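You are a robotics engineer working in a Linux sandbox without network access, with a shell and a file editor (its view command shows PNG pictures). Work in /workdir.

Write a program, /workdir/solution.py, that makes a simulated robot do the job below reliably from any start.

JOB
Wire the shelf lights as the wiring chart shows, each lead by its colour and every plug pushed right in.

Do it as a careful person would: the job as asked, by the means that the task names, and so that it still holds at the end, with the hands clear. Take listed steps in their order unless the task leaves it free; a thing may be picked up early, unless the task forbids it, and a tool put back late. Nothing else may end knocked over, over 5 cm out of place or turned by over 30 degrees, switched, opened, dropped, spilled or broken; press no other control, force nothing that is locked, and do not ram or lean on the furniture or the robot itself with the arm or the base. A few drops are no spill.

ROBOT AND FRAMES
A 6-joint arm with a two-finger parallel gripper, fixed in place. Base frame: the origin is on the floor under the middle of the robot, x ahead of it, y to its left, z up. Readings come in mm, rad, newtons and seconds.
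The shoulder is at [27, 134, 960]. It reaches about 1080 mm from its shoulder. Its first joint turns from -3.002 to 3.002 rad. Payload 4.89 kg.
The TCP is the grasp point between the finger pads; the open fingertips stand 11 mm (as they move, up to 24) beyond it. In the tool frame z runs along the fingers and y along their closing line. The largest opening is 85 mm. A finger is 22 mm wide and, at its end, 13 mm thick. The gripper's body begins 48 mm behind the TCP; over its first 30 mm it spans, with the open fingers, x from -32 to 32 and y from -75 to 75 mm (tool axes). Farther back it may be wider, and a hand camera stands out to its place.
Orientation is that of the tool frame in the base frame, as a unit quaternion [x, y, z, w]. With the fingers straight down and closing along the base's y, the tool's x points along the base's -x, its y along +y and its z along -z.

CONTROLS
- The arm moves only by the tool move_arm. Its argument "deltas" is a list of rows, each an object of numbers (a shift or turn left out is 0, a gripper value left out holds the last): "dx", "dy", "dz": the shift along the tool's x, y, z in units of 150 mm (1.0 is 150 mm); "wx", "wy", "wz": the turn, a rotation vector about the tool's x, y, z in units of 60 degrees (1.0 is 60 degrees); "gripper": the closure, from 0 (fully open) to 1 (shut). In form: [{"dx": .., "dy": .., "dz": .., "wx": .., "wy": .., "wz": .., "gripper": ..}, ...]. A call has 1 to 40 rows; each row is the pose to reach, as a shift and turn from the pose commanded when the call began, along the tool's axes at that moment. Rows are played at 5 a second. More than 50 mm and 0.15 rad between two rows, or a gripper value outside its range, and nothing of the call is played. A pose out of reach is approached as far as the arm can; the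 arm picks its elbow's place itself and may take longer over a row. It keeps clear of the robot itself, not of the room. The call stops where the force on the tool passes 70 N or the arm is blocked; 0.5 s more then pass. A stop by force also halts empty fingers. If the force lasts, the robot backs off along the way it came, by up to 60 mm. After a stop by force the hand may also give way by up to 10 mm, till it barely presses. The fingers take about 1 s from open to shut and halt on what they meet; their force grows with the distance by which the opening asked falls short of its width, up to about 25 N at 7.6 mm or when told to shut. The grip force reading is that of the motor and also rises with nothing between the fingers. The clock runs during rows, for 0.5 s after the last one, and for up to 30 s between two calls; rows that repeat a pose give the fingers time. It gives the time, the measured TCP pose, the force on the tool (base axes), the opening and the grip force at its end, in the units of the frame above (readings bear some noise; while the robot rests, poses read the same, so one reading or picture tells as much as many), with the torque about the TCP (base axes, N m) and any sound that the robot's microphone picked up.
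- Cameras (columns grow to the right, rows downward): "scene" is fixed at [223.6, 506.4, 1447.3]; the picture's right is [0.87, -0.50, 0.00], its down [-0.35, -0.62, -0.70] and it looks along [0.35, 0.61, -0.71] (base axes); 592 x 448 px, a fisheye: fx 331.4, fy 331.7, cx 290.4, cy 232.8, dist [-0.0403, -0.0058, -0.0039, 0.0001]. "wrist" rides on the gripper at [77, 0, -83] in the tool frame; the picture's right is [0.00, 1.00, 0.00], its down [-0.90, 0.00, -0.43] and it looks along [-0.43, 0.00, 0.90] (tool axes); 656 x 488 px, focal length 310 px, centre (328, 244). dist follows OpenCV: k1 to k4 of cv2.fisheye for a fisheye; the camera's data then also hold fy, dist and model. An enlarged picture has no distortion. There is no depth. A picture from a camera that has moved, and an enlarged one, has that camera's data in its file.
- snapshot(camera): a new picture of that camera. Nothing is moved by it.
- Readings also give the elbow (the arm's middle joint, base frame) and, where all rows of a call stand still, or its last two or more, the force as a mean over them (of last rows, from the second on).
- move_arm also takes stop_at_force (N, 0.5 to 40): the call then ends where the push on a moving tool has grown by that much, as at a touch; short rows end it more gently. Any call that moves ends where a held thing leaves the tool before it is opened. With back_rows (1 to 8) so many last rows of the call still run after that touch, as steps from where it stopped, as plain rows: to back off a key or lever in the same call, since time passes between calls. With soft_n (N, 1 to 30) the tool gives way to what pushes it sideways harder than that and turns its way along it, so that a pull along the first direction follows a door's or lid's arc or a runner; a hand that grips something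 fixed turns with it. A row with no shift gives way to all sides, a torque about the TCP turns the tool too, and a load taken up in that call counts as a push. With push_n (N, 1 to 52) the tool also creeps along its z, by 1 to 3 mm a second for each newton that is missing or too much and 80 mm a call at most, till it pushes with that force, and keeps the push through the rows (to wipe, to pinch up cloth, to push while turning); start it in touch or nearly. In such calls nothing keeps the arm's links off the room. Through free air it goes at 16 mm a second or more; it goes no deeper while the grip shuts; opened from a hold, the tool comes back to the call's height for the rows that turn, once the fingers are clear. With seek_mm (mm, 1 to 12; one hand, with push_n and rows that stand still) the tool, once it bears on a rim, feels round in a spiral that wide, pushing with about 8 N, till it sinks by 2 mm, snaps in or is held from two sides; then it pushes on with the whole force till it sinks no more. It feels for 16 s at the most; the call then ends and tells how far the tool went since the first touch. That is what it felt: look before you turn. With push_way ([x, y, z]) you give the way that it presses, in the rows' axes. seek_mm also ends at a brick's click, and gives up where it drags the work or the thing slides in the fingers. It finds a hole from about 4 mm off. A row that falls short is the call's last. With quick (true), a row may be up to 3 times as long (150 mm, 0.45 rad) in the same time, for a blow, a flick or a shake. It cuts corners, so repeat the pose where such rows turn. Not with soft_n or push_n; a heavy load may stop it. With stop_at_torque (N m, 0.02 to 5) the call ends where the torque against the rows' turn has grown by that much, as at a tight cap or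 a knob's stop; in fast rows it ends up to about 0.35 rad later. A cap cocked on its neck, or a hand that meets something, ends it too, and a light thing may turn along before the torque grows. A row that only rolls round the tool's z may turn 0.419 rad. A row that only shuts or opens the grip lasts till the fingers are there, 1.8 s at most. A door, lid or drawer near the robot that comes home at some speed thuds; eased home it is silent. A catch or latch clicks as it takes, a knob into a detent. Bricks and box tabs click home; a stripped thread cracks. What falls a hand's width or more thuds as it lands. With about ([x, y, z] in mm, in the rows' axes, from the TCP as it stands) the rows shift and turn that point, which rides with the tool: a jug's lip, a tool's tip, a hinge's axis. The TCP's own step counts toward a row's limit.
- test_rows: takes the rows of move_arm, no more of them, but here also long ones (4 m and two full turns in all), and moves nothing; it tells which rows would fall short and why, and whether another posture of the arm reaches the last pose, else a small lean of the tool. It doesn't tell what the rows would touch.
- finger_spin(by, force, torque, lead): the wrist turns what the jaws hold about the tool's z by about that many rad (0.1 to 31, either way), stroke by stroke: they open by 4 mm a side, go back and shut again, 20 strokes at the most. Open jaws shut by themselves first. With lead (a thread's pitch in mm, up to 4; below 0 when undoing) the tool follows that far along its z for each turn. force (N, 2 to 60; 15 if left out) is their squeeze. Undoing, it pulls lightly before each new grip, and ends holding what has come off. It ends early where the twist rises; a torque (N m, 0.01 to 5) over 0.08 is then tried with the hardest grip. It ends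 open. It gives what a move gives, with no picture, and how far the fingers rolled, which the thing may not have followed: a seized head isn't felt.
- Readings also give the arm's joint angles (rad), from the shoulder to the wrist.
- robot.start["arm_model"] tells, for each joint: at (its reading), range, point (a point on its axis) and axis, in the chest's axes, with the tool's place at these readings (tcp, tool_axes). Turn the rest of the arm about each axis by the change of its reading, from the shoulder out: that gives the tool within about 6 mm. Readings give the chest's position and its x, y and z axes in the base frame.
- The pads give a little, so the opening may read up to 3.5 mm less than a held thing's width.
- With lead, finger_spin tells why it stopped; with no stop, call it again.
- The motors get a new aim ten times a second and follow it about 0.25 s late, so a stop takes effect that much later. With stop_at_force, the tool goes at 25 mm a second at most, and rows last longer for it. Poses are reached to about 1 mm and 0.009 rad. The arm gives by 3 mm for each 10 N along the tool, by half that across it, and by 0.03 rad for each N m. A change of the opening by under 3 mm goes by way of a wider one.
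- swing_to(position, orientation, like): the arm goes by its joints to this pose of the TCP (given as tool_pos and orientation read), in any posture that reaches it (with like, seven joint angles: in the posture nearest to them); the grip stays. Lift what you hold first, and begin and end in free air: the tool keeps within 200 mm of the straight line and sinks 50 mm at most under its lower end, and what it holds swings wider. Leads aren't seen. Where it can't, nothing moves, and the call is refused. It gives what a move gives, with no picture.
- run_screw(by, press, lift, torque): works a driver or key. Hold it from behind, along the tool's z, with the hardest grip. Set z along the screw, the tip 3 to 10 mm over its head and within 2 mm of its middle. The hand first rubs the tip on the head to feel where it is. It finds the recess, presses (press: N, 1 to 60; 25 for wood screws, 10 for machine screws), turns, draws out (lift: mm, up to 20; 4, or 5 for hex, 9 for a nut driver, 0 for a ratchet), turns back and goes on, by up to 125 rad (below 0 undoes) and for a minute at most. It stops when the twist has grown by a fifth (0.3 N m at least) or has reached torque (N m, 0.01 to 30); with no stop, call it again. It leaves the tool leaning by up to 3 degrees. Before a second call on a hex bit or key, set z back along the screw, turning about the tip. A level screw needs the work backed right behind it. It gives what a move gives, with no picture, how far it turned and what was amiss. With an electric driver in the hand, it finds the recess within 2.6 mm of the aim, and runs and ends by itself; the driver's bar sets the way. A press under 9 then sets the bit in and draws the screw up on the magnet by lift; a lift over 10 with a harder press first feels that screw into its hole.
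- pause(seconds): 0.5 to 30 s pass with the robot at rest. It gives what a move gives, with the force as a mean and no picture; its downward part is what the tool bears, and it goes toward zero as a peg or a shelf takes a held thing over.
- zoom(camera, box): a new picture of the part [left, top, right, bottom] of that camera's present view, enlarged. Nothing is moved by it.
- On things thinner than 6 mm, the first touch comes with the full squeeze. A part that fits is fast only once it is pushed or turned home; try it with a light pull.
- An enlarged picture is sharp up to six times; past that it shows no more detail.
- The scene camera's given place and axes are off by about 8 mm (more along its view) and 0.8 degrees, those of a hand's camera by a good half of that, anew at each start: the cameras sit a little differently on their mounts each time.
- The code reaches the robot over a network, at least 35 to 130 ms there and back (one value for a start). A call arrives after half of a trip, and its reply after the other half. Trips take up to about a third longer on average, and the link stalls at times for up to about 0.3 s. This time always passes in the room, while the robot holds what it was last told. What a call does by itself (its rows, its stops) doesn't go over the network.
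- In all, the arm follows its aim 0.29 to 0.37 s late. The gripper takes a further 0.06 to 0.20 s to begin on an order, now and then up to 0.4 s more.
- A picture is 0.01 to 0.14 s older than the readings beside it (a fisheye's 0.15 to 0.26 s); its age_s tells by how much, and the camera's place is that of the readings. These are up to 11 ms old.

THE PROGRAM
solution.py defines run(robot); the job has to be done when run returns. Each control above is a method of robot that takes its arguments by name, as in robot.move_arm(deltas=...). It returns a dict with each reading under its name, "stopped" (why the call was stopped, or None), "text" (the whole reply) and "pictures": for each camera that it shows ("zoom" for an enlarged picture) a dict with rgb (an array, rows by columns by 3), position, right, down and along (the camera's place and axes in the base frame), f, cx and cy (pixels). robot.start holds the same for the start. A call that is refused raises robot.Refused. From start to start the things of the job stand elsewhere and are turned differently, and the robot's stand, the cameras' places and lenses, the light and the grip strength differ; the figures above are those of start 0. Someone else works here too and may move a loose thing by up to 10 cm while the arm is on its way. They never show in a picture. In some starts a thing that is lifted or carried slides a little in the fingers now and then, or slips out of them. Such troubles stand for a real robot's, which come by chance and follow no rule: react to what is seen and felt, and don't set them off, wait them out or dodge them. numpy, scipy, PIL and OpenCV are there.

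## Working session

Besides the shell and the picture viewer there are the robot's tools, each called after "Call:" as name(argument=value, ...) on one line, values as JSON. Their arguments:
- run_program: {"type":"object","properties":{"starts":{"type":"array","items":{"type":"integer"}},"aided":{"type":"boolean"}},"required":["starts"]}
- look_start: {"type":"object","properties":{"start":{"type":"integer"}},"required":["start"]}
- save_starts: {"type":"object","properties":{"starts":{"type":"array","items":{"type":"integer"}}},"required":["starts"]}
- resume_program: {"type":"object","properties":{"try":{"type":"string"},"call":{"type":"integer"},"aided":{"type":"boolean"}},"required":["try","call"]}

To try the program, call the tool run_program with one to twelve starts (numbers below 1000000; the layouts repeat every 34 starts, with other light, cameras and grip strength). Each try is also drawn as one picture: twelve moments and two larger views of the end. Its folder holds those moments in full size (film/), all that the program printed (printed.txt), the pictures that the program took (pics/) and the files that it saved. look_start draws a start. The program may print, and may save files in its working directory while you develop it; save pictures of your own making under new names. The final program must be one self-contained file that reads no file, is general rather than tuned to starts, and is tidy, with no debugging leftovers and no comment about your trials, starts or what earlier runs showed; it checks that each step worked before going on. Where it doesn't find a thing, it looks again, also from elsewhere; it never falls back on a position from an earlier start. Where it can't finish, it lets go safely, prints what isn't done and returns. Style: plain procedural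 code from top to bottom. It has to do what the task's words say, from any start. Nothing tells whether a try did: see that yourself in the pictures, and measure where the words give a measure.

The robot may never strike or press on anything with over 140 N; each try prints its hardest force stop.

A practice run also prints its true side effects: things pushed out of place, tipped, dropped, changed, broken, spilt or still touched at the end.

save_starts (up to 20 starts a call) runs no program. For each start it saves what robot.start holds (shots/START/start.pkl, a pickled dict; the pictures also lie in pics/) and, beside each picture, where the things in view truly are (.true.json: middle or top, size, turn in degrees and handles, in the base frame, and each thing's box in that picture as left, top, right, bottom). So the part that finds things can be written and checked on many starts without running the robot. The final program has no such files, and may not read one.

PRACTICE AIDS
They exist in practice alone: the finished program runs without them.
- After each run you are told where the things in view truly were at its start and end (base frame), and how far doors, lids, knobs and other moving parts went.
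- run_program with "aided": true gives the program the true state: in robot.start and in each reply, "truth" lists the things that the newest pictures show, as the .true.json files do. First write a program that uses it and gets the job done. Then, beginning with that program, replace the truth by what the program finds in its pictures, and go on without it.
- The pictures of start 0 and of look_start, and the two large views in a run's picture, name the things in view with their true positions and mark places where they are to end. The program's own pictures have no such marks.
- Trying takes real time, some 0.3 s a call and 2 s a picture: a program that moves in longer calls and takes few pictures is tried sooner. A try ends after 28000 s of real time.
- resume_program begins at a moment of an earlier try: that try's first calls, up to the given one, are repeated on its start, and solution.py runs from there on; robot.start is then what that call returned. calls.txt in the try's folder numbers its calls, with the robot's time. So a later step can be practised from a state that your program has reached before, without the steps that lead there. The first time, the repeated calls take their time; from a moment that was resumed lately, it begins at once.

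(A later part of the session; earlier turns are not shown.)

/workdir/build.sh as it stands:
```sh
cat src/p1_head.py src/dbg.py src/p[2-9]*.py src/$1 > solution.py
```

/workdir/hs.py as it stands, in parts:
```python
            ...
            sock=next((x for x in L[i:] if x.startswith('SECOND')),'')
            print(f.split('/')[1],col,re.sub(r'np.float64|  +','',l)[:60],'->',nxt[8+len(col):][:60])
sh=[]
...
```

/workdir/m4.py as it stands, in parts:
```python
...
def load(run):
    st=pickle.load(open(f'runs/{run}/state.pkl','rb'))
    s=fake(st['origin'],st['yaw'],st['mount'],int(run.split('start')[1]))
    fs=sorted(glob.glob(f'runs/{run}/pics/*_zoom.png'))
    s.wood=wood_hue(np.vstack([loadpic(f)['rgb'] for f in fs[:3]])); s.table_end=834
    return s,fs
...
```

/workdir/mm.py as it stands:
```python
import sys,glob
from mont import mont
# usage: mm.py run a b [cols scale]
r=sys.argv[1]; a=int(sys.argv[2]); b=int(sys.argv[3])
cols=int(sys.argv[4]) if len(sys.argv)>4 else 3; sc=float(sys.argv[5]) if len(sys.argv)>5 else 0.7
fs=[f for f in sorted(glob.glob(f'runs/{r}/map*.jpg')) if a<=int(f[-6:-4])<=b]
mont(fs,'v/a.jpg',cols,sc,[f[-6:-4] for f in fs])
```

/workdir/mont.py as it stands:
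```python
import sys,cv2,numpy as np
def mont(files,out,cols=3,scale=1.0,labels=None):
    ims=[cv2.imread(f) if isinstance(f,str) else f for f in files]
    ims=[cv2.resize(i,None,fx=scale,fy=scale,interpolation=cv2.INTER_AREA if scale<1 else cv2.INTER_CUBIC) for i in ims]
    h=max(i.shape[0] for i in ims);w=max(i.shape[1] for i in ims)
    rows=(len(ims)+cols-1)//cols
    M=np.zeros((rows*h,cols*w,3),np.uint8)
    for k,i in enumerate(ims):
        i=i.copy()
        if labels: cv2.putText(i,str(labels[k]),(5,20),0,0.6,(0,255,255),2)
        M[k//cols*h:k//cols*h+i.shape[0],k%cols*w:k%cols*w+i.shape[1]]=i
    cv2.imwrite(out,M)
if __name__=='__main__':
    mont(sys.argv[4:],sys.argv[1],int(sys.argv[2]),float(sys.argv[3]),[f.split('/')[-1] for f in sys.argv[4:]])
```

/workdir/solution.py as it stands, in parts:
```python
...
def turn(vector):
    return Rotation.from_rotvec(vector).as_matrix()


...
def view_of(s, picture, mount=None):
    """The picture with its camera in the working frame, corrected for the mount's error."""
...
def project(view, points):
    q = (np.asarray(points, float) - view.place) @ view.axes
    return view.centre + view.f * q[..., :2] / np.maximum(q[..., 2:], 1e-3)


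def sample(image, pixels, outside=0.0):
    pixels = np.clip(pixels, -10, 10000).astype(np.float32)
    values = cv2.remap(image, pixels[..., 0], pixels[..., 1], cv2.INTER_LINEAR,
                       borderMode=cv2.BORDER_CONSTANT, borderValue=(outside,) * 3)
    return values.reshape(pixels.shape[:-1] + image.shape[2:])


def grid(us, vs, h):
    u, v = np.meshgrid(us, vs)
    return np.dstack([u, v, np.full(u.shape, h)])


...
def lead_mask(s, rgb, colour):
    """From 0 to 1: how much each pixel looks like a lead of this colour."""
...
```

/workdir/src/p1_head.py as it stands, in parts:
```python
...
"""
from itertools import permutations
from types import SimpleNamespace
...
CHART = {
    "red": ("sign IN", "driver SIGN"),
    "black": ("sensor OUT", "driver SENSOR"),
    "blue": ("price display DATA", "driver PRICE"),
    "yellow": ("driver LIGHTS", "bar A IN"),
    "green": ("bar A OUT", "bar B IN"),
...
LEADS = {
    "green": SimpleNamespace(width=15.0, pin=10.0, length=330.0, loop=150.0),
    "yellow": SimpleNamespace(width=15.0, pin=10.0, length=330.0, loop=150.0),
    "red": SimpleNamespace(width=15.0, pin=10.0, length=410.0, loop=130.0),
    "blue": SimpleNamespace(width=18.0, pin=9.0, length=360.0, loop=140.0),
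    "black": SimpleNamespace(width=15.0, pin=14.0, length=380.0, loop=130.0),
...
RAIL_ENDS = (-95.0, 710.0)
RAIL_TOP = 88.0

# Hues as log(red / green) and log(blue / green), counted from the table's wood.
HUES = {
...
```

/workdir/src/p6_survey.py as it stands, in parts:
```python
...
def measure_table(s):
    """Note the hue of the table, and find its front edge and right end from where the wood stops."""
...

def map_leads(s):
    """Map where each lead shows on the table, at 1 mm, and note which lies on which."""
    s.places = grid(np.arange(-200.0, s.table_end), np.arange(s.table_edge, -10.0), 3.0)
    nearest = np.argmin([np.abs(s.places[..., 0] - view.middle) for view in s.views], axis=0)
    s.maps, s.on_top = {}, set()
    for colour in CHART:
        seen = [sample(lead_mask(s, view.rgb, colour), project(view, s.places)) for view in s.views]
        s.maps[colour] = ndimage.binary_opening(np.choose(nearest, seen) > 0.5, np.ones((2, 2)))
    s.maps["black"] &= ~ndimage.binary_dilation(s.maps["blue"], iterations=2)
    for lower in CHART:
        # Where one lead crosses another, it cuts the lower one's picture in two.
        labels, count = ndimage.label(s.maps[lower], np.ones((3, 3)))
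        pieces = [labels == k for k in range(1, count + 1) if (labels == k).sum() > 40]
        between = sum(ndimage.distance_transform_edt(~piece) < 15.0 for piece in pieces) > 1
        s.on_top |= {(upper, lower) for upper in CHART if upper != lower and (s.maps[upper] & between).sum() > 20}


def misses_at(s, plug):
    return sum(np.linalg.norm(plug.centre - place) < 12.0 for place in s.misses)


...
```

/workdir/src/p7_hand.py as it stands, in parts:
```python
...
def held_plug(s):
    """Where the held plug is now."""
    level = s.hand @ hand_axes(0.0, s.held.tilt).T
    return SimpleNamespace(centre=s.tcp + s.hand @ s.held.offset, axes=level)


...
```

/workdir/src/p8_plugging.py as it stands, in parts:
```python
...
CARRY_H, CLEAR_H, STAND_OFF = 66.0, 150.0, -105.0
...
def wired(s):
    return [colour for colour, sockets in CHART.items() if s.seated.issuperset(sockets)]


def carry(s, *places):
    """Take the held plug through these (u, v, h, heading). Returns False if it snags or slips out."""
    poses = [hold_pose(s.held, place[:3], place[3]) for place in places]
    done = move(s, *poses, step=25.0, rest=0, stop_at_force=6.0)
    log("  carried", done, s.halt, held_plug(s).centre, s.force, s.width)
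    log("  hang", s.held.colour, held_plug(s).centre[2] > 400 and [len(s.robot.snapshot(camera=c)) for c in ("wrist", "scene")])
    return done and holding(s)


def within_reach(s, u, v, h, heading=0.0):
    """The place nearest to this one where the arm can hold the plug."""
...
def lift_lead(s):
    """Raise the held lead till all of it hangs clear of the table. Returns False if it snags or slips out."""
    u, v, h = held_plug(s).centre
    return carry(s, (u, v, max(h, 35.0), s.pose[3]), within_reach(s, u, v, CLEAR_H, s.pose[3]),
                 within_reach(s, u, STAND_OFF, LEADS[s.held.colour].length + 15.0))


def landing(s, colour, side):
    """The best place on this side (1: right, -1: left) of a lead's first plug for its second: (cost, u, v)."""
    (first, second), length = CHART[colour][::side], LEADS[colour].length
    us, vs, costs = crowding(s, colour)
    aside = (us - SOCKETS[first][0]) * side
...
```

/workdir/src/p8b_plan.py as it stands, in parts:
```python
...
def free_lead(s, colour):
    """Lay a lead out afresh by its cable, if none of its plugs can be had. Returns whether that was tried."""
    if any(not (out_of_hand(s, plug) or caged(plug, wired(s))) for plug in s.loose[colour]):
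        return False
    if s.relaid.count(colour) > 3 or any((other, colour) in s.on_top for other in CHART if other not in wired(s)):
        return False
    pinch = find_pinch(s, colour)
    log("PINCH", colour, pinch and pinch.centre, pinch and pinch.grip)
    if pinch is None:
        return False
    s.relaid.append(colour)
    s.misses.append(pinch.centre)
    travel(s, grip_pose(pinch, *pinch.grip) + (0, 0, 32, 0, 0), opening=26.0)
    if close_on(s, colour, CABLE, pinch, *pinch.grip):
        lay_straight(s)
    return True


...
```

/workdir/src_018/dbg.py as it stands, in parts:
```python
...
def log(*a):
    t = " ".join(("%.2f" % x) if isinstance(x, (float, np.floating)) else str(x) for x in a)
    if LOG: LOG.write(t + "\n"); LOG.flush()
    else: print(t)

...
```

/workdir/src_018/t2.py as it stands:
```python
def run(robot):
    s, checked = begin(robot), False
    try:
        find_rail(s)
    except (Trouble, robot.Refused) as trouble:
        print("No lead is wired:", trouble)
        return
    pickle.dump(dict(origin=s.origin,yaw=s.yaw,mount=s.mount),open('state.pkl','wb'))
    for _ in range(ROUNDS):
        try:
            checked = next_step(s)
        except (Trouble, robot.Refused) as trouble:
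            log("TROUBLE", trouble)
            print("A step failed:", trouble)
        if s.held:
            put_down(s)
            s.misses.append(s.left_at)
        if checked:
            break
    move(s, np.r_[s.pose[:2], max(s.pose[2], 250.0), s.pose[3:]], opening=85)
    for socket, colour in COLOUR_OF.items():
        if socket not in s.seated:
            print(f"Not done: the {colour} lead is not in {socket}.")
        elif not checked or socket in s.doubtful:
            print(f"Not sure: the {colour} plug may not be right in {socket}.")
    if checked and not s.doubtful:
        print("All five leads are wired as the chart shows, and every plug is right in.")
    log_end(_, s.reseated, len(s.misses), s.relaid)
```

```bash
cd /workdir && grep -E "^(ORDER|FIRST|STAGE|SECOND|REROUTE|PINCH|SURVEY|TROUBLE)|MISS|HALT|put down|hoist|straight|on top|loose yellow" runs/024_start239/log.txt | sed 's/  */ /g;s/np.float64//g' | cut -c1-150 | head -52 | grep -v SURVEY; python mm.py 024_start239 1 12 3 0.7
```

```text
 on top {('yellow', 'red'), ('red', 'green')}
 loose yellow [([69.0, -170.0], 30, 1.0), ([120.0, -164.0], 50, 0.95)]
ORDER yellow ['blue', 'red', 'black', 'green'] 12.01 47.00
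STAGE green [343.37 -48.25 8.3 ]
 put down at 305.00 -90.00
 HALT stopped in row 4: the force on the tool changed by as much as was asked; the commanded pose now lies on the row's line, as far along as the tool
 on top {('yellow', 'red'), ('green', 'red'), ('red', 'green')}
 loose yellow [([68.0, -170.0], 30, 0.98), ([121.0, -165.0], 50, 0.96)]
ORDER black ['green', 'yellow', 'blue', 'red'] 13.16 80.50
FIRST black [584.39 -90.32 8.3 ]
 hoist ((280.0), (-145.0)) sensor OUT bent 1 1 [16, 111]
 on top {('green', 'red'), ('yellow', 'black'), ('red', 'green'), ('yellow', 'red'), ('black', 'green'), ('black', 'yellow')}
 loose yellow [([123.0, -160.0], 50, 0.81), ([95.0, -150.0], 20, 0.73)]
SECOND black [ 285.58 -153.32 8.3 ] driver SENSOR 166.30
 on top {('yellow', 'red'), ('green', 'red'), ('red', 'green')}
 loose yellow [([139.0, -144.0], 40, 0.64), ([121.0, -143.0], 0, 0.65)]
PINCH yellow [ 123.73 -211.72 8.3 ] ((-2.099132546880063), (0.0))
 straight 450.00 -170.00
 on top {('yellow', 'green'), ('red', 'yellow'), ('green', 'yellow'), ('red', 'green'), ('yellow', 'red')}
 loose yellow [([154.0, -159.0], 80, 0.97), ([361.0, -201.0], -140, 0.74)]
ORDER red ['green', 'yellow', 'blue'] 30.22 278.30
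FIRST red [ 351.02 -130.27 8.3 ]
 hoist ((200.0), (-195.0)) sign IN bent 1 1 [18, 81]
 on top {('red', 'blue')}
 loose yellow []
 on top {('red', 'blue')}
 loose yellow []
SECOND red [ 194.17 -210.82 8.3 ] driver SIGN 368.10
 on top set()
 loose yellow []
 on top {('red', 'black')}
 loose yellow []
PINCH yellow None None
ORDER green ['yellow', 'blue'] 54.00 423.00
FIRST green [ 412.5 -107.92 8.3 ]
 hoist ((455.0), (-185.0)) bar B IN bent -1 -1 [80, 0]
 on top set()
 loose yellow []
 on top {('red', 'black')}
 loose yellow []
SECOND green [ 466.23 -190.41 8.3 ] bar A OUT 501.60
```

View /workdir/v/a.jpg

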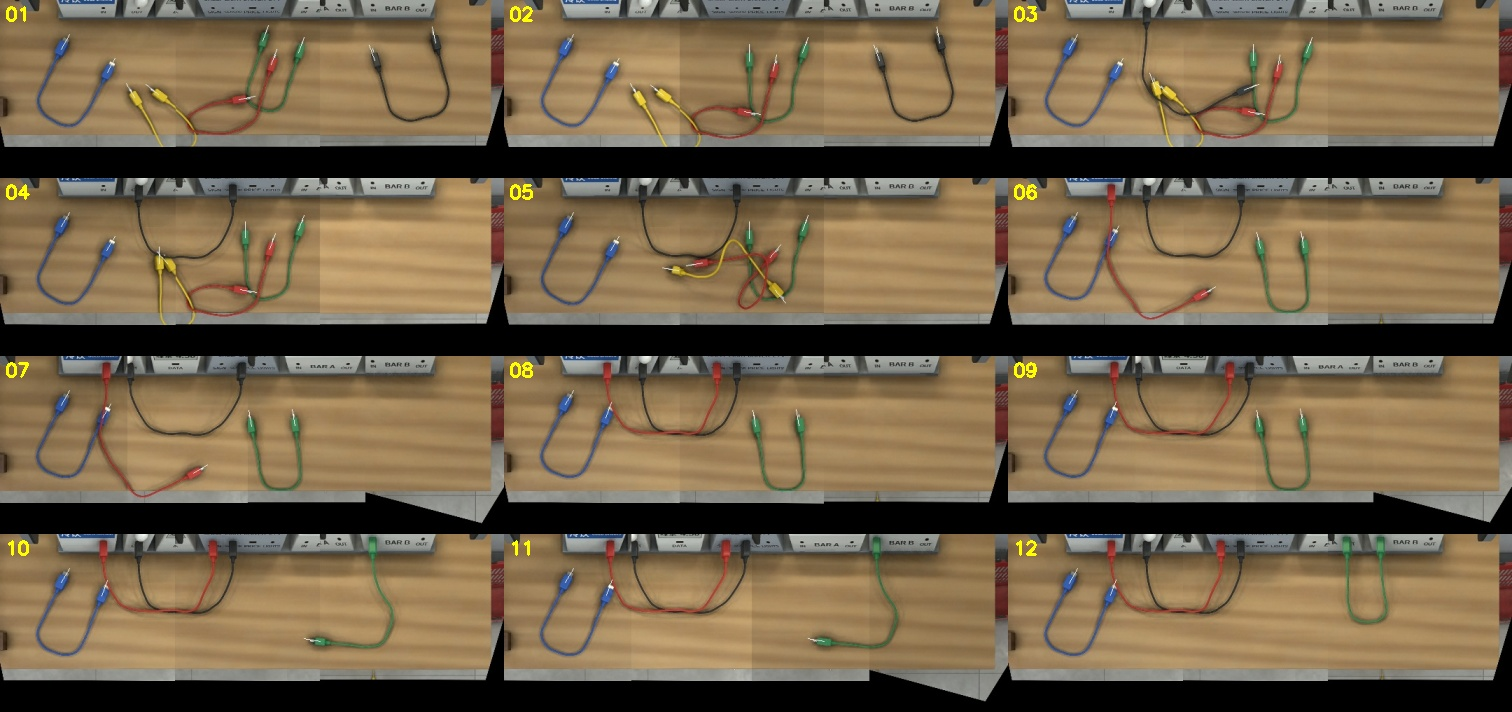

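```bash
cd /workdir && cat off.py | head -30; python - <<'EOF'
def sub(p,a,b,n=1):
    t=open(p).read(); assert t.count(a)==n,(p,a,t.count(a))
    open(p,'w').write(t.replace(a,b))
t=open('src/p6_survey.py').read()
a=t.index('def map_leads(s):'); b=t.index('def misses_at')
open('old_map.txt','w').write(t[a:b].replace('def map_leads','def old_map_leads'))
t=t[:a]+'''def crossings(maps, zone):
    """The pairs (upper, lower) of leads that cross in this zone: the upper fills a break in the lower."""
    pairs = set()
    for lower in CHART:
        labels, count = ndimage.label(maps[lower], np.ones((3, 3)))
        pieces = [labels == k for k in range(1, count + 1) if (labels == k).sum() > 30]
        for one, other in combinations([ndimage.distance_transform_edt(~piece) for piece in pieces], 2):
            gap = (one + other).min()
            bridge = (one + other < gap + 1.5) & ~maps[lower]
            if gap < 28.0 and zone[bridge].any():
                pairs |= {(upper, lower) for upper in CHART if maps[upper][bridge].mean() > 0.3}
    return pairs


def map_leads(s):
    """Map where each lead shows on the table, at 1 mm, and note which lies on which."""
    s.places = grid(np.arange(-200.0, s.table_end), np.arange(s.table_edge, -10.0), 3.0)
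    nearest = np.argmin([np.abs(s.places[..., 0] - view.middle) for view in s.views], axis=0)
    s.maps, s.on_top = {colour: False for colour in CHART}, set()
    for k, view in enumerate(s.views):
        pixels = project(view, s.places)
        maps = {colour: ndimage.binary_opening(sample(lead_mask(s, view.rgb, colour), pixels) > 0.5, np.ones((2, 2)))
                for colour in CHART}
        maps["black"] &= ~ndimage.binary_dilation(maps["blue"], iterations=2)
        s.on_top |= crossings(maps, nearest == k)
        for colour in CHART:
            s.maps[colour] |= maps[colour] & (nearest == k)


'''+t[b:]
open('src/p6_survey.py','w').write(t)
sub('src/p1_head.py','from itertools import permutations','from itertools import combinations, permutations')
EOF
sh build.sh t2.py
cat > ot.py <<'EOF'
import glob,json,pickle,sys,re,numpy as np,cv2
from types import SimpleNamespace
from multiprocessing import Pool
G={'__name__':'offline'}
exec(open('solution.py').read()+'\n'+open('old_map.txt').read(),G); G['log']=lambda*a:None
S=SimpleNamespace(**G)
def surveys(run):
    st=pickle.load(open(run+'/state.pkl','rb'))
    s=SimpleNamespace(origin=st['origin'],yaw=st['yaw'],mount=st['mount'],axes=S.turn(S.UP*np.radians(st['yaw'])),wood=None,seated=set(),misses=[])
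    groups=[];last=-99
    for f in sorted(glob.glob(run+'/pics/*zoom.json')):
        j=json.load(open(f))
        if j['f']>700: continue
        n=int(re.search(r'(\d+)_zoom',f).group(1))
        j={k:np.array(v) if isinstance(v,list) else v for k,v in j.items()}; j['file']=f[:-4]+'png'
        if n-last>4 or len(groups[-1])==3: groups.append([])
        groups[-1].append(j); last=n
    for k,g in enumerate(groups[:9]):
        if len(g)!=3: break
        for j in g: j['rgb']=cv2.imread(j['file'])[...,::-1].copy()
        s.views=sorted([S.view_of(s,j) for j in g],key=lambda v:v.place[0])
        for v,u in zip(s.views,(0.,310.,620.)): v.middle=u
        if s.wood is None: S.measure_table(s)
        yield k+1,s
def job(run):
    out=[]
    for k,s in surveys(run):
        if k not in (1,2,4,5,6): continue
        S.old_map_leads(s); old=s.on_top; S.map_leads(s); out.append((run,k,old,s.on_top))
    return out
if __name__=='__main__':
    runs=[r for p in sys.argv[1:] for r in sorted(glob.glob(f'runs/{p}*'))]
    with Pool(6) as P: R=[x for o in P.map(job,runs) for x in o]
    pickle.dump(R,open('ot.pkl','wb'))
    f=lambda z:' '.join(sorted(a[:3]+'>'+b[:3] for a,b in z))
    cyc=lambda z:any((b,a) in z for a,b in z)
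    print(len(R),'cyclic old',sum(cyc(r[2]) for r in R),'new',sum(cyc(r[3]) for r in R),'pairs old',sum(len(r[2]) for r in R),'new',sum(len(r[3]) for r in R))
    for run,k,o,n in R:
        if o!=n and k in(1,) or cyc(n) or (run.endswith('024_start239')): print(run[5:],k,'both:',f(o&n),'| old only:',f(o-n),'| new only:',f(n-o))
EOF
time python ot.py 014 017 018 024_start239
```

```text
import glob,sys,json
from mont import mont
src=''.join(open(f).read() for f in ['src/p1_head.py','src/dbg.py']+sorted(glob.glob('src/p[2-9]*.py')))
_n=__name__; __name__='offline'; exec(compile(src,'sol','exec')); __name__=_n
def fake(origin,yaw,mount,start=0):
    class Rb: pass
    Rb.start=pickle.load(open(f'/workdir/shots/{start%34}/start.pkl','rb'))
    s=begin(Rb); s.mount=np.array(mount); set_frame(s,origin,yaw); s.table_edge=-250; s.table_end=800
    return s
def loadpic(f):
    d=json.load(open(f[:-4]+'.json')); d={k:(np.array(v) if isinstance(v,list) else v) for k,v in d.items()}
    d['rgb']=cv2.imread(f)[...,::-1].copy(); return d
185 cyclic old 13 new 6 pairs old 303 new 296
014_start9 4 both: bla>gre gre>bla yel>red | old only:  | new only: 
014_start9 5 both: bla>gre gre>bla yel>red | old only:  | new only: 
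014_start9 6 both: bla>gre gre>bla | old only:  | new only: 
017_start21 2 both: bla>red bla>yel yel>red | old only: red>yel | new only: yel>bla
017_start25 1 both: gre>red red>gre | old only:  | new only: 
024_start239 1 both: red>gre yel>red | old only:  | new only: 
024_start239 2 both: red>gre yel>red | old only: gre>red | new only: 
024_start239 4 both: red>gre yel>red | old only: gre>red | new only: 
024_start239 5 both: red>gre red>yel yel>gre yel>red | old only: gre>yel | new only: 
024_start239 6 both: red>blu | old only:  | new only: 
real	3m43.261s
user	6m48.561s
sys	0m25.262s
```

```bash
cd /workdir && cat > ot2.py <<'EOF'
from ot import *
from mont import mont
ims=[];lab=[]
for run,kk,u0 in [('024_start239',5,120),('024_start239',1,120),('017_start25',1,200),('017_start21',2,20)]:
    for k,s in surveys('runs/'+run):
        if k==kk:
            v=s.views[1]
            im=S.sample(v.rgb[...,::-1].copy(),S.project(v,S.grid(np.arange(u0,u0+340,.5),np.arange(-20,-260,-.5),3.)))
            ims.append(np.clip(im*1.5,0,255).astype(np.uint8)); lab.append(run+' '+str(k)); break
mont(ims,'v/a.jpg',2,1.0,lab)
EOF
python ot2.py
```

```text
(no output)
```

View /workdir/v/a.jpg

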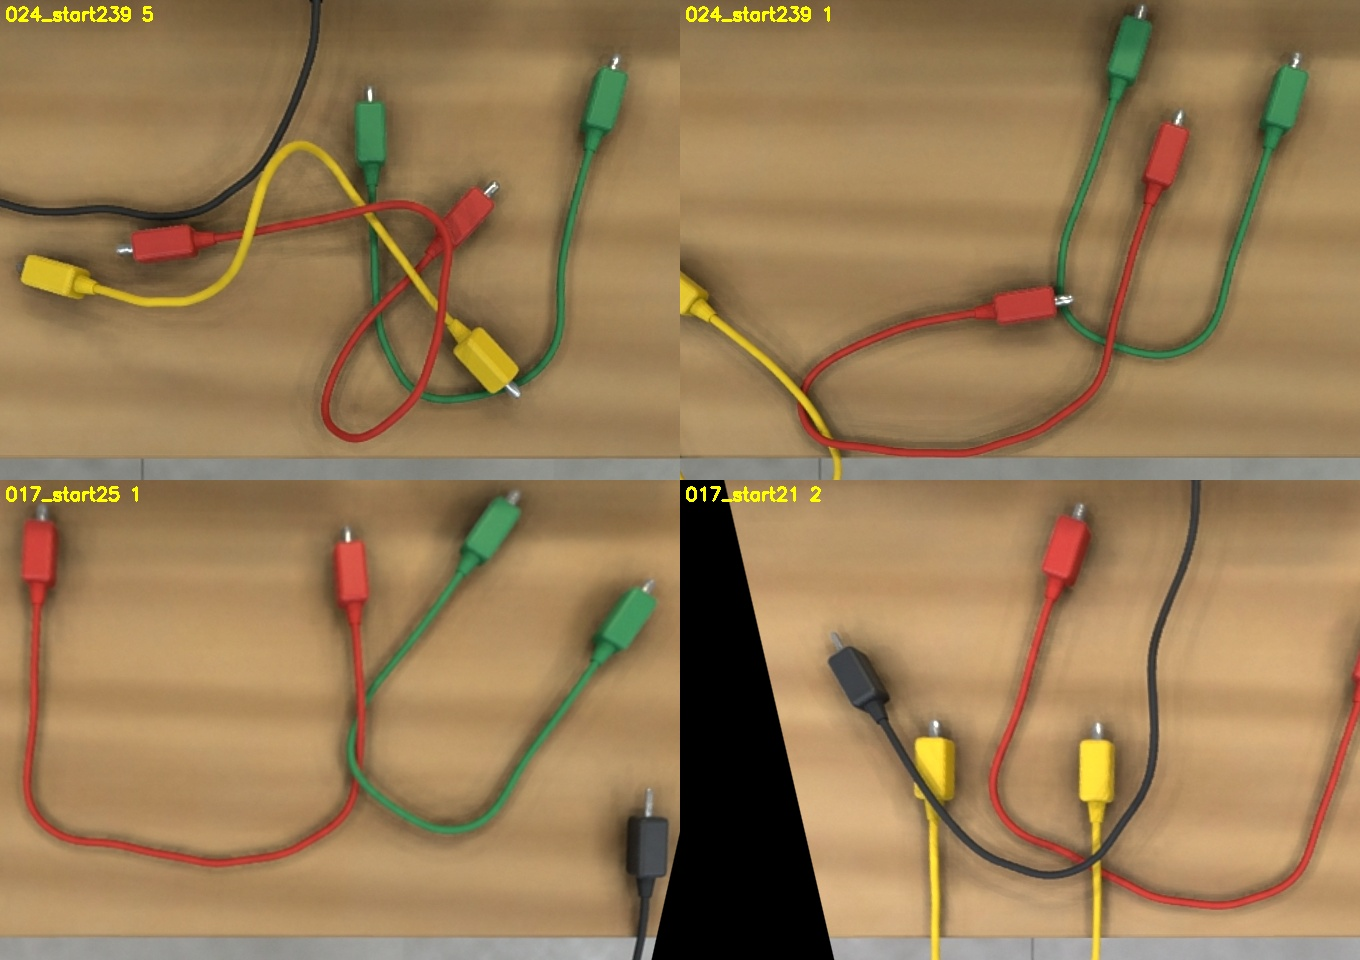

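```bash
cd /workdir && python - <<'EOF'
def sub(p,a,b,n=1):
    t=open(p).read(); assert t.count(a)==n,(p,a,t.count(a))
    open(p,'w').write(t.replace(a,b))
t=open('src/p6_survey.py').read()
a=t.index('def map_leads(s):'); b=t.index('def misses_at')
t=t[:a]+'''def map_leads(s):
    """Map where each lead shows on the table, at 1 mm, and note which lies on which, also past the edge."""
    places = grid(np.arange(-200.0, s.table_end), np.arange(s.table_edge - OVERHANG, -10.0), 3.0)
    nearest = np.argmin([np.abs(places[..., 0] - view.middle) for view in s.views], axis=0)
    s.places, s.maps, s.on_top = places[OVERHANG:], {colour: False for colour in CHART}, set()
    for k, view in enumerate(s.views):
        pixels = project(view, places)
        maps = {colour: ndimage.binary_opening(sample(lead_mask(s, view.rgb, colour), pixels) > 0.5, np.ones((2, 2)))
                for colour in CHART}
        maps["black"] &= ~ndimage.binary_dilation(maps["blue"], iterations=2) & (places[..., 1] >= s.table_edge)
        s.on_top |= crossings(maps, nearest == k)
        for colour in CHART:
            s.maps[colour] |= (maps[colour] & (nearest == k))[OVERHANG:]


'''+t[b:]
open('src/p6_survey.py','w').write(t)
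sub('src/p1_head.py','RAIL_TOP = 88.0\n','RAIL_TOP = 88.0\nOVERHANG = 40            # how far past the table\'s edge the leads are followed\n')
sub('src/p8_plugging.py','''    """Raise the held lead till all of it hangs clear of the table. Returns False if it snags or slips out."""
    u, v, h = held_plug(s).centre
    return carry(s, (u, v, max(h, 35.0), s.pose[3]), within_reach(s, u, v, CLEAR_H, s.pose[3]),
                 within_reach(s, u, STAND_OFF, LEADS[s.held.colour].length + 15.0))
''','''    """Raise the held lead till all of it hangs clear of the table. Returns False if it snags or slips out.

    A lead that lies on it may come along, so then it is raised farther from the table's edge.
    """
    u, v, h = held_plug(s).centre
    inward = 50.0 * lies_under(s, s.held.colour)
    return carry(s, (u, v, max(h, 35.0), s.pose[3]),
                 within_reach(s, u, max(v, min(v + inward, STAND_OFF)), CLEAR_H, s.pose[3]),
                 within_reach(s, u, STAND_OFF + inward, LEADS[s.held.colour].length + 15.0))
''')
sub('src/p8_plugging.py','''def carry(s, *places):
''','''def lies_under(s, colour):
    """Whether a lead that is still loose lies on this one."""
    return any((other, colour) in s.on_top for other in CHART if other not in wired(s))


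def carry(s, *places):
''')
sub('src/p8b_plan.py','''any((other, colour) in s.on_top for other in CHART if other not in wired(s)):''','''lies_under(s, colour):''')
sub('src/p8_plugging.py','''    log("  hang", s.held.colour, held_plug(s).centre[2] > 400 and [len(s.robot.snapshot(camera=c)) for c in ("wrist", "scene")])
''','')
EOF
sh build.sh t2.py; sed -i 's/if k not in (1,2,4,5,6): continue/if k not in (1,4): continue/' ot.py; time python ot.py 014 017 018 024 022_start1[68]
```

```text
92 cyclic old 8 new 15 pairs old 139 new 147
014_start9 4 both: bla>gre gre>bla yel>red | old only:  | new only: 
017_start25 1 both: gre>red red>gre | old only:  | new only: 
018_start69 1 both: red>gre yel>red | old only:  | new only: red>yel
024_start239 1 both: red>gre yel>red | old only:  | new only: red>yel
024_start239 4 both: red>gre yel>red | old only: gre>red | new only: red>yel
024_start273 1 both: red>gre yel>red | old only:  | new only: red>yel
024_start273 4 both: red>gre yel>red | old only: gre>red | new only: red>yel
024_start307 1 both: red>gre yel>red | old only:  | new only: red>yel
024_start307 4 both: red>gre yel>red | old only: gre>red | new only: red>yel
024_start341 1 both: red>gre yel>red | old only:  | new only: red>yel
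024_start341 4 both: red>gre yel>red | old only: gre>red | new only: red>yel
024_start375 1 both: red>gre yel>red | old only:  | new only: red>yel
024_start375 4 both: red>gre yel>red | old only: gre>red | new only: red>yel
024_start409 1 both: red>gre yel>red | old only:  | new only: red>yel
024_start409 4 both: red>gre yel>red | old only: gre>red | new only: red>yel
real	2m12.385s
user	4m3.237s
sys	0m16.182s
```

Call:
run_program(starts=[239,443,477,511,545,579,127,161,145], aided=false)

```text
start 239: the program ran to its end; ended at 827 s after 352 calls; force stops 0; side effects: none; picture: runs/025_start239/film.png
truly, at the start (base frame, mm): red lead middle [352.0, 492.0, 746.0]; red plug middle [377.0, 524.0, 748.0], turned -82.0 degrees; red plug middle [447.0, 598.0, 747.0], turned -19.0 degrees; black lead middle [761.0, 530.0, 743.0]; black plug middle [670.0, 609.0, 747.0], turned 16.0 degrees; black plug middle [797.0, 645.0, 747.0], turned 16.0 degrees; blue lead middle [2.0, 522.0, 743.0]; blue plug middle [-3.0, 632.0, 747.0], turned -27.0 degrees; blue plug middle [94.0, 582.0, 747.0], turned -27.0 degrees; yellow lead middle [233.0, 459.0, 744.0]; yellow plug middle [154.0, 527.0, 747.0], turned 32.0 degrees; yellow plug middle [205.0, 533.0, 748.0], turned 53.0 degrees; green lead middle [439.0, 551.0, 743.0]; green plug middle [428.0, 649.0, 747.0], turned -17.0 degrees; green plug middle [505.0, 625.0, 747.0], turned -17.0 degrees
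truly, at the end (base frame, mm): red lead middle [207.0, 596.0, 762.0]; red plug middle [85.0, 683.0, 784.0], turned 0.0 degrees; red plug middle [328.0, 683.0, 784.0], turned -1.0 degrees; black lead middle [258.0, 597.0, 767.0]; black plug middle [366.0, 685.0, 784.0], turned -180.0 degrees; black plug middle [153.0, 685.0, 784.0], turned -180.0 degrees; blue lead middle [323.0, 596.0, 760.0]; blue plug middle [240.0, 682.0, 784.0], turned 0.0 degrees; blue plug middle [404.0, 682.0, 784.0], turned 0.0 degrees; yellow lead middle [476.0, 596.0, 763.0]; yellow plug middle [442.0, 682.0, 784.0], turned 0.0 degrees; yellow plug middle [507.0, 683.0, 784.0], turned 0.0 degrees; green lead middle [636.0, 596.0, 762.0]; green plug middle [603.0, 683.0, 784.0], turned 0.0 degrees; green plug middle [667.0, 683.0, 784.0], turned 0.0 degrees; wiring chart middle [390.0, 947.0, 953.0], turned 0.0 degrees
All five leads are wired as the chart shows, and every plug is right in.
14 [] 4 ['black']

start 443: the program ran to its end; ended at 816 s after 339 calls; force stops 0; side effects: none; picture: runs/025_start443/film.png
truly, at the start (base frame, mm): red lead middle [352.0, 492.0, 746.0]; red plug middle [377.0, 524.0, 748.0], turned -82.0 degrees; red plug middle [447.0, 598.0, 747.0], turned -19.0 degrees; black lead middle [761.0, 530.0, 743.0]; black plug middle [670.0, 609.0, 747.0], turned 16.0 degrees; black plug middle [797.0, 645.0, 747.0], turned 16.0 degrees; blue lead middle [2.0, 522.0, 743.0]; blue plug middle [-3.0, 632.0, 747.0], turned -27.0 degrees; blue plug middle [94.0, 582.0, 747.0], turned -27.0 degrees; yellow lead middle [233.0, 459.0, 744.0]; yellow plug middle [154.0, 527.0, 747.0], turned 32.0 degrees; yellow plug middle [205.0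, 533.0, 748.0], turned 53.0 degrees; green lead middle [439.0, 551.0, 743.0]; green plug middle [428.0, 649.0, 747.0], turned -17.0 degrees; green plug middle [505.0, 625.0, 747.0], turned -17.0 degrees
truly, at the end (base frame, mm): red lead middle [207.0, 596.0, 762.0]; red plug middle [85.0, 683.0, 784.0], turned 0.0 degrees; red plug middle [328.0, 683.0, 784.0], turned 0.0 degrees; black lead middle [265.0, 598.0, 768.0]; black plug middle [366.0, 685.0, 784.0], turned -180.0 degrees; black plug middle [153.0, 685.0, 784.0], turned -180.0 degrees; blue lead middle [324.0, 596.0, 760.0]; blue plug middle [240.0, 682.0, 784.0], turned 0.0 degrees; blue plug middle [404.0, 682.0, 784.0], turned 0.0 degrees; yellow lead middle [471.0, 596.0, 763.0]; yellow plug middle [442.0, 683.0, 784.0], turned 0.0 degrees; yellow plug middle [507.0, 683.0, 784.0], turned 0.0 degrees; green lead middle [636.0, 596.0, 763.0]; green plug middle [603.0, 683.0, 784.0], turned 0.0 degrees; green plug middle [667.0, 683.0, 784.0], turned 0.0 degrees; wiring chart middle [390.0, 947.0, 953.0], turned 0.0 degrees
All five leads are wired as the chart shows, and every plug is right in.
13 [] 4 ['black']

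start 477: the program ran to its end; ended at 890 s after 368 calls; force stops 0; side effects: none; picture: runs/025_start477/film.png
truly, at the start (base frame, mm): red lead middle [352.0, 492.0, 746.0]; red plug middle [377.0, 524.0, 748.0], turned -82.0 degrees; red plug middle [446.0, 598.0, 747.0], turned -19.0 degrees; black lead middle [761.0, 530.0, 743.0]; black plug middle [670.0, 609.0, 747.0], turned 16.0 degrees; black plug middle [797.0, 645.0, 747.0], turned 16.0 degrees; blue plug middle [-3.0, 632.0, 747.0], turned -27.0 degrees; blue plug middle [94.0, 582.0, 747.0], turned -27.0 degrees; yellow lead middle [233.0, 459.0, 744.0]; yellow plug middle [154.0, 527.0, 747.0], turned 32.0 degrees; yellow plug middle [204.0, 533.0, 748.0], turned 53.0 degrees; green lead middle [439.0, 551.0, 743.0]; green plug middle [428.0, 649.0, 747.0], turned -17.0 degrees; green plug middle [505.0, 625.0, 747.0], turned -17.0 degrees; wiring chart middle [390.0, 947.0, 953.0], turned 0.0 degrees
truly, at the end (base frame, mm): red lead middle [207.0, 595.0, 763.0]; red plug middle [85.0, 683.0, 784.0], turned 0.0 degrees; red plug middle [328.0, 683.0, 784.0], turned 0.0 degrees; black lead middle [260.0, 598.0, 770.0]; black plug middle [366.0, 685.0, 784.0], turned 180.0 degrees; black plug middle [153.0, 685.0, 784.0], turned -180.0 degrees; blue lead middle [323.0, 596.0, 760.0]; blue plug middle [240.0, 682.0, 784.0], turned 0.0 degrees; blue plug middle [404.0, 682.0, 784.0], turned 0.0 degrees; yellow lead middle [470.0, 596.0, 764.0]; yellow plug middle [442.0, 683.0, 784.0], turned 0.0 degrees; yellow plug middle [507.0, 683.0, 784.0], turned 0.0 degrees; green lead middle [636.0, 596.0, 763.0]; green plug middle [603.0, 683.0, 784.0], turned 0.0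 degrees; green plug middle [667.0, 683.0, 784.0], turned 0.0 degrees; wiring chart middle [390.0, 947.0, 953.0], turned 0.0 degrees
All five leads are wired as the chart shows, and every plug is right in.
15 [] 6 ['black', 'black', 'black']

start 511: the program ran to its end; ended at 822 s after 349 calls; force stops 0; side effects: none; picture: runs/025_start511/film.png
truly, at the start (base frame, mm): red lead middle [352.0, 492.0, 746.0]; red plug middle [377.0, 524.0, 748.0], turned -82.0 degrees; red plug middle [447.0, 598.0, 747.0], turned -19.0 degrees; black lead middle [761.0, 530.0, 743.0]; black plug middle [670.0, 609.0, 747.0], turned 16.0 degrees; black plug middle [797.0, 645.0, 747.0], turned 16.0 degrees; blue lead middle [2.0, 522.0, 743.0]; blue plug middle [-3.0, 632.0, 747.0], turned -27.0 degrees; blue plug middle [94.0, 582.0, 747.0], turned -27.0 degrees; yellow lead middle [233.0, 459.0, 744.0]; yellow plug middle [154.0, 527.0, 747.0], turned 32.0 degrees; yellow plug middle [205.0, 533.0, 748.0], turned 53.0 degrees; green lead middle [439.0, 551.0, 743.0]; green plug middle [428.0, 649.0, 747.0], turned -17.0 degrees; green plug middle [505.0, 625.0, 747.0], turned -17.0 degrees
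truly, at the end (base frame, mm): red lead middle [207.0, 596.0, 762.0]; red plug middle [85.0, 683.0, 784.0], turned 0.0 degrees; red plug middle [328.0, 683.0, 784.0], turned 0.0 degrees; black lead middle [267.0, 601.0, 765.0]; black plug middle [366.0, 685.0, 784.0], turned 123.0 degrees; black plug middle [153.0, 685.0, 784.0], turned -180.0 degrees; blue lead middle [323.0, 596.0, 760.0]; blue plug middle [240.0, 682.0, 784.0], turned 0.0 degrees; blue plug middle [404.0, 682.0, 784.0], turned 0.0 degrees; yellow lead middle [472.0, 596.0, 762.0]; yellow plug middle [442.0, 683.0, 784.0], turned 0.0 degrees; yellow plug middle [507.0, 683.0, 784.0], turned 0.0 degrees; green lead middle [636.0, 596.0, 763.0]; green plug middle [603.0, 683.0, 784.0], turned 0.0 degrees; green plug middle [667.0, 683.0, 784.0], turned 0.0 degrees; wiring chart middle [390.0, 947.0, 953.0], turned 0.0 degrees
All five leads are wired as the chart shows, and every plug is right in.
14 [] 5 ['black', 'black']

start 545: the program ran to its end; ended at 756 s after 316 calls; force stops 0; side effects: none; picture: runs/025_start545/film.png
truly, at the start (base frame, mm): red lead middle [352.0, 492.0, 746.0]; red plug middle [377.0, 524.0, 748.0], turned -82.0 degrees; red plug middle [447.0, 598.0, 747.0], turned -19.0 degrees; black lead middle [761.0, 530.0, 743.0]; black plug middle [670.0, 609.0, 747.0], turned 16.0 degrees; black plug middle [797.0, 645.0, 747.0], turned 16.0 degrees; blue lead middle [2.0, 522.0, 743.0]; blue plug middle [-3.0, 632.0, 747.0], turned -27.0 degrees; blue plug middle [94.0, 582.0, 747.0], turned -27.0 degrees; yellow lead middle [233.0, 459.0, 744.0]; yellow plug middle [154.0, 527.0, 747.0], turned 32.0 degrees; yellow plug middle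 [205.0, 533.0, 748.0], turned 53.0 degrees; green lead middle [439.0, 551.0, 743.0]; green plug middle [428.0, 649.0, 747.0], turned -17.0 degrees; green plug middle [505.0, 625.0, 747.0], turned -17.0 degrees
truly, at the end (base frame, mm): red lead middle [209.0, 595.0, 764.0]; red plug middle [85.0, 683.0, 784.0], turned 1.0 degrees; red plug middle [328.0, 683.0, 784.0], turned -1.0 degrees; black lead middle [257.0, 598.0, 764.0]; black plug middle [153.0, 685.0, 784.0], turned 0.0 degrees; black plug middle [366.0, 685.0, 784.0], turned 0.0 degrees; blue lead middle [323.0, 596.0, 760.0]; blue plug middle [241.0, 682.0, 784.0], turned 1.0 degrees; blue plug middle [404.0, 682.0, 784.0], turned 0.0 degrees; yellow lead middle [473.0, 596.0, 763.0]; yellow plug middle [442.0, 682.0, 784.0], turned 0.0 degrees; yellow plug middle [507.0, 683.0, 784.0], turned 0.0 degrees; green lead middle [636.0, 596.0, 764.0]; green plug middle [603.0, 683.0, 784.0], turned 0.0 degrees; green plug middle [667.0, 682.0, 784.0], turned 0.0 degrees; wiring chart middle [390.0, 947.0, 953.0], turned 0.0 degrees
All five leads are wired as the chart shows, and every plug is right in.
11 [] 1 []

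start 579: the program ran to its end; ended at 740 s after 318 calls; force stops 0; side effects: none; picture: runs/025_start579/film.png
truly, at the start (base frame, mm): red lead middle [352.0, 492.0, 746.0]; red plug middle [377.0, 524.0, 748.0], turned -82.0 degrees; red plug middle [447.0, 598.0, 747.0], turned -19.0 degrees; black lead middle [761.0, 530.0, 743.0]; black plug middle [670.0, 609.0, 747.0], turned 16.0 degrees; black plug middle [797.0, 645.0, 747.0], turned 16.0 degrees; blue lead middle [2.0, 522.0, 743.0]; blue plug middle [-3.0, 632.0, 747.0], turned -27.0 degrees; blue plug middle [94.0, 582.0, 747.0], turned -27.0 degrees; yellow lead middle [233.0, 459.0, 744.0]; yellow plug middle [154.0, 527.0, 747.0], turned 32.0 degrees; yellow plug middle [205.0, 533.0, 748.0], turned 53.0 degrees; green lead middle [439.0, 551.0, 743.0]; green plug middle [428.0, 649.0, 747.0], turned -17.0 degrees; green plug middle [505.0, 625.0, 747.0], turned -17.0 degrees
truly, at the end (base frame, mm): red lead middle [211.0, 595.0, 764.0]; red plug middle [85.0, 683.0, 784.0], turned 0.0 degrees; red plug middle [328.0, 683.0, 784.0], turned 0.0 degrees; black lead middle [257.0, 598.0, 764.0]; black plug middle [153.0, 685.0, 784.0], turned 0.0 degrees; black plug middle [366.0, 685.0, 784.0], turned 0.0 degrees; blue lead middle [323.0, 596.0, 760.0]; blue plug middle [240.0, 682.0, 784.0], turned 0.0 degrees; blue plug middle [404.0, 682.0, 784.0], turned 0.0 degrees; yellow lead middle [471.0, 597.0, 762.0]; yellow plug middle [442.0, 683.0, 784.0], turned 0.0 degrees; yellow plug middle [507.0, 683.0, 784.0], turned 0.0 degrees; green lead middle [636.0, 596.0, 762.0]; green plug middle [603.0, 683.0, 784.0], turned 0.0 degrees; green plug middle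 [667.0, 683.0, 784.0], turned 0.0 degrees; wiring chart middle [390.0, 947.0, 953.0], turned 0.0 degrees
All five leads are wired as the chart shows, and every plug is right in.
11 [] 1 []

start 127: the program ran to its end; ended at 719 s after 304 calls; force stops 0; side effects: none; picture: runs/025_start127/film.png
truly, at the start (base frame, mm): red lead middle [380.0, 531.0, 744.0]; red plug middle [306.0, 638.0, 747.0], turned -3.0 degrees; red plug middle [459.0, 628.0, 748.0], turned 5.0 degrees; black lead middle [672.0, 401.0, 721.0]; black plug middle [605.0, 497.0, 749.0], turned 1.0 degrees; black plug middle [737.0, 498.0, 749.0], turned 0.0 degrees; blue lead middle [-20.0, 562.0, 743.0]; blue plug middle [-55.0, 667.0, 747.0], turned -11.0 degrees; blue plug middle [53.0, 645.0, 747.0], turned -11.0 degrees; yellow lead middle [230.0, 493.0, 743.0]; yellow plug middle [149.0, 550.0, 747.0], turned 31.0 degrees; yellow plug middle [217.0, 592.0, 747.0], turned 31.0 degrees; green lead middle [509.0, 553.0, 745.0]; green plug middle [527.0, 649.0, 747.0], turned -35.0 degrees; green plug middle [594.0, 605.0, 747.0], turned -34.0 degrees; energy row ticket middle [-165.0, 508.0, 769.0], turned 0.0 degrees
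truly, at the end (base frame, mm): red lead middle [207.0, 598.0, 758.0]; red plug middle [85.0, 683.0, 784.0], turned 0.0 degrees; red plug middle [328.0, 683.0, 784.0], turned 0.0 degrees; black lead middle [261.0, 597.0, 764.0]; black plug middle [153.0, 685.0, 783.0], turned 0.0 degrees; black plug middle [366.0, 685.0, 784.0], turned 0.0 degrees; blue lead middle [323.0, 596.0, 761.0]; blue plug middle [240.0, 682.0, 784.0], turned 0.0 degrees; blue plug middle [404.0, 682.0, 784.0], turned 0.0 degrees; yellow lead middle [475.0, 596.0, 763.0]; yellow plug middle [442.0, 683.0, 784.0], turned 0.0 degrees; yellow plug middle [507.0, 683.0, 784.0], turned 0.0 degrees; green lead middle [640.0, 595.0, 764.0]; green plug middle [603.0, 682.0, 782.0], turned -78.0 degrees; green plug middle [667.0, 683.0, 784.0], turned 0.0 degrees; wiring chart middle [390.0, 947.0, 953.0], turned 0.0 degrees
All five leads are wired as the chart shows, and every plug is right in.
10 [] 0 []

start 161: the program ran to its end; ended at 834 s after 356 calls; force stops 0; side effects: none; picture: runs/025_start161/film.png
truly, at the start (base frame, mm): red lead middle [380.0, 531.0, 744.0]; red plug middle [306.0, 638.0, 747.0], turned -3.0 degrees; red plug middle [459.0, 628.0, 748.0], turned 5.0 degrees; black lead middle [672.0, 401.0, 721.0]; black plug middle [605.0, 497.0, 749.0], turned 1.0 degrees; black plug middle [737.0, 498.0, 749.0], turned 0.0 degrees; blue lead middle [-20.0, 562.0, 743.0]; blue plug middle [-55.0, 667.0, 747.0], turned -11.0 degrees; blue plug middle [53.0, 645.0, 747.0], turned -11.0 degrees; yellow lead middle [230.0, 493.0, 743.0]; yellow plug middle [149.0, 550.0, 747.0], turned 31.0 degrees; yellow plug middle [217.0, 592.0, 747.0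], turned 31.0 degrees; green lead middle [509.0, 553.0, 745.0]; green plug middle [527.0, 649.0, 747.0], turned -35.0 degrees; green plug middle [594.0, 605.0, 747.0], turned -34.0 degrees
truly, at the end (base frame, mm): red lead middle [207.0, 598.0, 758.0]; red plug middle [85.0, 683.0, 784.0], turned 0.0 degrees; red plug middle [328.0, 683.0, 784.0], turned 0.0 degrees; black lead middle [261.0, 597.0, 764.0]; black plug middle [153.0, 685.0, 783.0], turned 0.0 degrees; black plug middle [366.0, 685.0, 784.0], turned 0.0 degrees; blue lead middle [323.0, 596.0, 761.0]; blue plug middle [240.0, 682.0, 784.0], turned 0.0 degrees; blue plug middle [404.0, 682.0, 784.0], turned 0.0 degrees; yellow lead middle [475.0, 596.0, 763.0]; yellow plug middle [442.0, 683.0, 784.0], turned 0.0 degrees; yellow plug middle [507.0, 683.0, 784.0], turned 0.0 degrees; green lead middle [636.0, 598.0, 775.0]; green plug middle [667.0, 683.0, 784.0], turned 129.0 degrees; green plug middle [603.0, 683.0, 784.0], turned 0.0 degrees; wiring chart middle [390.0, 947.0, 953.0], turned 0.0 degrees
All five leads are wired as the chart shows, and every plug is right in.
13 [] 3 ['green']

start 145: the program ran to its end; ended at 694 s after 302 calls; force stops 0; side effects: none; picture: runs/025_start145/film.png
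truly, at the start (base frame, mm): red lead middle [376.0, 627.0, 743.0]; red plug middle [292.0, 726.0, 747.0], turned 2.0 degrees; red plug middle [452.0, 732.0, 747.0], turned 2.0 degrees; black lead middle [625.0, 552.0, 744.0]; black plug middle [541.0, 640.0, 748.0], turned 11.0 degrees; black plug middle [672.0, 663.0, 747.0], turned 10.0 degrees; blue lead middle [-1.0, 605.0, 743.0]; blue plug middle [72.0, 688.0, 747.0], turned -11.0 degrees; yellow lead middle [215.0, 589.0, 743.0]; yellow plug middle [156.0, 668.0, 747.0], turned 13.0 degrees; yellow plug middle [234.0, 686.0, 747.0], turned 13.0 degrees; green lead middle [557.0, 601.0, 743.0]
truly, at the end (base frame, mm): red lead middle [206.0, 698.0, 759.0]; red plug middle [85.0, 783.0, 784.0], turned 0.0 degrees; red plug middle [328.0, 783.0, 784.0], turned 0.0 degrees; black lead middle [261.0, 697.0, 764.0]; black plug middle [153.0, 785.0, 783.0], turned 0.0 degrees; black plug middle [366.0, 785.0, 784.0], turned 0.0 degrees; blue lead middle [323.0, 696.0, 761.0]; blue plug middle [240.0, 782.0, 784.0], turned 0.0 degrees; blue plug middle [404.0, 782.0, 784.0], turned 0.0 degrees; yellow lead middle [475.0, 696.0, 763.0]; yellow plug middle [442.0, 783.0, 784.0], turned 0.0 degrees; yellow plug middle [507.0, 783.0, 784.0], turned 0.0 degrees; green lead middle [636.0, 696.0, 764.0]; green plug middle [603.0, 783.0, 784.0], turned 0.0 degrees; green plug middle [667.0, 783.0, 784.0], turned 0.0 degrees; wiring chart middle [397.0, 1035.0, 953.0], turned 0.0 degrees
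All five leads are wired as the chart shows, and every plug is right in.
10 [] 0 []
```

```bash
cd /workdir && awk '/^FIRST green/{p=1} p&&/^ORDER/{p=0} p' runs/025_start127/log.txt | grep -vE "loose|on top|SURVEY|carried True" | sed 's/  */ /g;s/np.float64//g;s/err=-1.00 sc=-1.00//' | cut -c1-140; grep "seated bar" runs/025_start127/log.txt | cut -c1-150; python - <<'EOF'
import glob,cv2
from mont import mont
z=sorted(glob.glob('runs/025_start127/pics/*zoom.png'))[-2:]
f=sorted(glob.glob('runs/025_start127/fit*.jpg'))[-2]
mont([cv2.rotate(cv2.imread(x),cv2.ROTATE_180) for x in z]+[f],'v/a.jpg',3,0.7)
EOF
```

```text
FIRST green [508.06 -90.62 8.3 ]
 near 1 c=[508.73 -92.32 8.1 ] hd=-34.3 pitch=1.6 roll=-0.6 seen=0.99  cov 0.00
 over 2 c=[508.87 -92.59 8.59] hd=-34.6 pitch=-1.4 roll=1.7 seen=0.97  grip [-34.6 23.58]
 shut 14.80 [-0.1 0. 0.8] clearance 1.00 None
 hoist ((455.0), (-185.0)) bar B IN bent -1 -1 [81, 0]
 held 3 c=[ 583.77 -113.82 64.79] hd=0.1 pitch=-18.7 roll=-0.0 seen=1.00  shift [ 0.2 -0.04 -0.49] w 14.80
 hold [ 0.17 -0.2 21.99] 24.01 room 3.98 reach 76.64
 push 7.0 [582.29 -6.84 -0.77] [ 1.05 -3.76 -0.19] None None
 push 5.0 [582.12 -4.23 -0.51] [ 1.5 -9.87 -0.01] None None
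 push 4.0 [582.39 -0.2 -0.7 ] [ 0.61 -8.31 0.84] snap None
 push 4.5 [582.4 -0.11 -0.49] [ -2.78 -20.06 -0.12] None None
SECOND green [ 461.76 -204.31 8.3 ] bar A OUT 122.00
 near 4 c=[ 459.54 -203.06 8.33] hd=61.4 pitch=2.5 roll=-0.5 seen=0.88  cov 0.00
 over 5 c=[ 460.51 -203.27 14.07] hd=61.5 pitch=-24.3 roll=1.4 seen=0.92  grip [61.54 0.69]
 shut 14.70 [ 0.4 -0. 0.7] clearance 5.00 None
 held 6 c=[ 516.11 -111.69 63.66] hd=0.1 pitch=-6.8 roll=0.3 seen=1.00  shift [ 0.04 -1.48 -0.27] w 15.20
 hold [ 1.67 -0.04 16.45] 12.13 room 1.02 reach 81.78
 push 7.0 [518.41 -7.47 -0.74] [-3.74 -5.5 0.69] None None
 push 5.0 [518.42 -3.37 -0.45] [ -5.02 -11.29 1.94] None None
 push 3.5 [518.07 -2.06 -0.06] [ -6.67 -16.92 2.25] snap None
 push 1.8 [518.05 -2.03 0.04] [ -8.6 -22.21 4.37] None None
  seated bar A IN 38 c=[422.11 -14.98  45.  ] hd=0.1 pitch=0.0 roll=0.0 seen=1.00 err=-1.00 sc=-1.00 off [ 0.11  0.02 -0.  ]
  seated bar A OUT 39 c=[518.09 -15.52  45.  ] hd=0.1 pitch=0.0 roll=-0.0 seen=1.00 err=-1.00 sc=-1.00 off [ 0.09 -0.52 -0.  ]
  seated bar B IN 40 c=[582.4  -14.83  45.  ] hd=0.1 pitch=-0.0 roll=-0.0 seen=1.00 err=-1.00 sc=-1.00 off [ 0.4   0.17 -0.  ]
```

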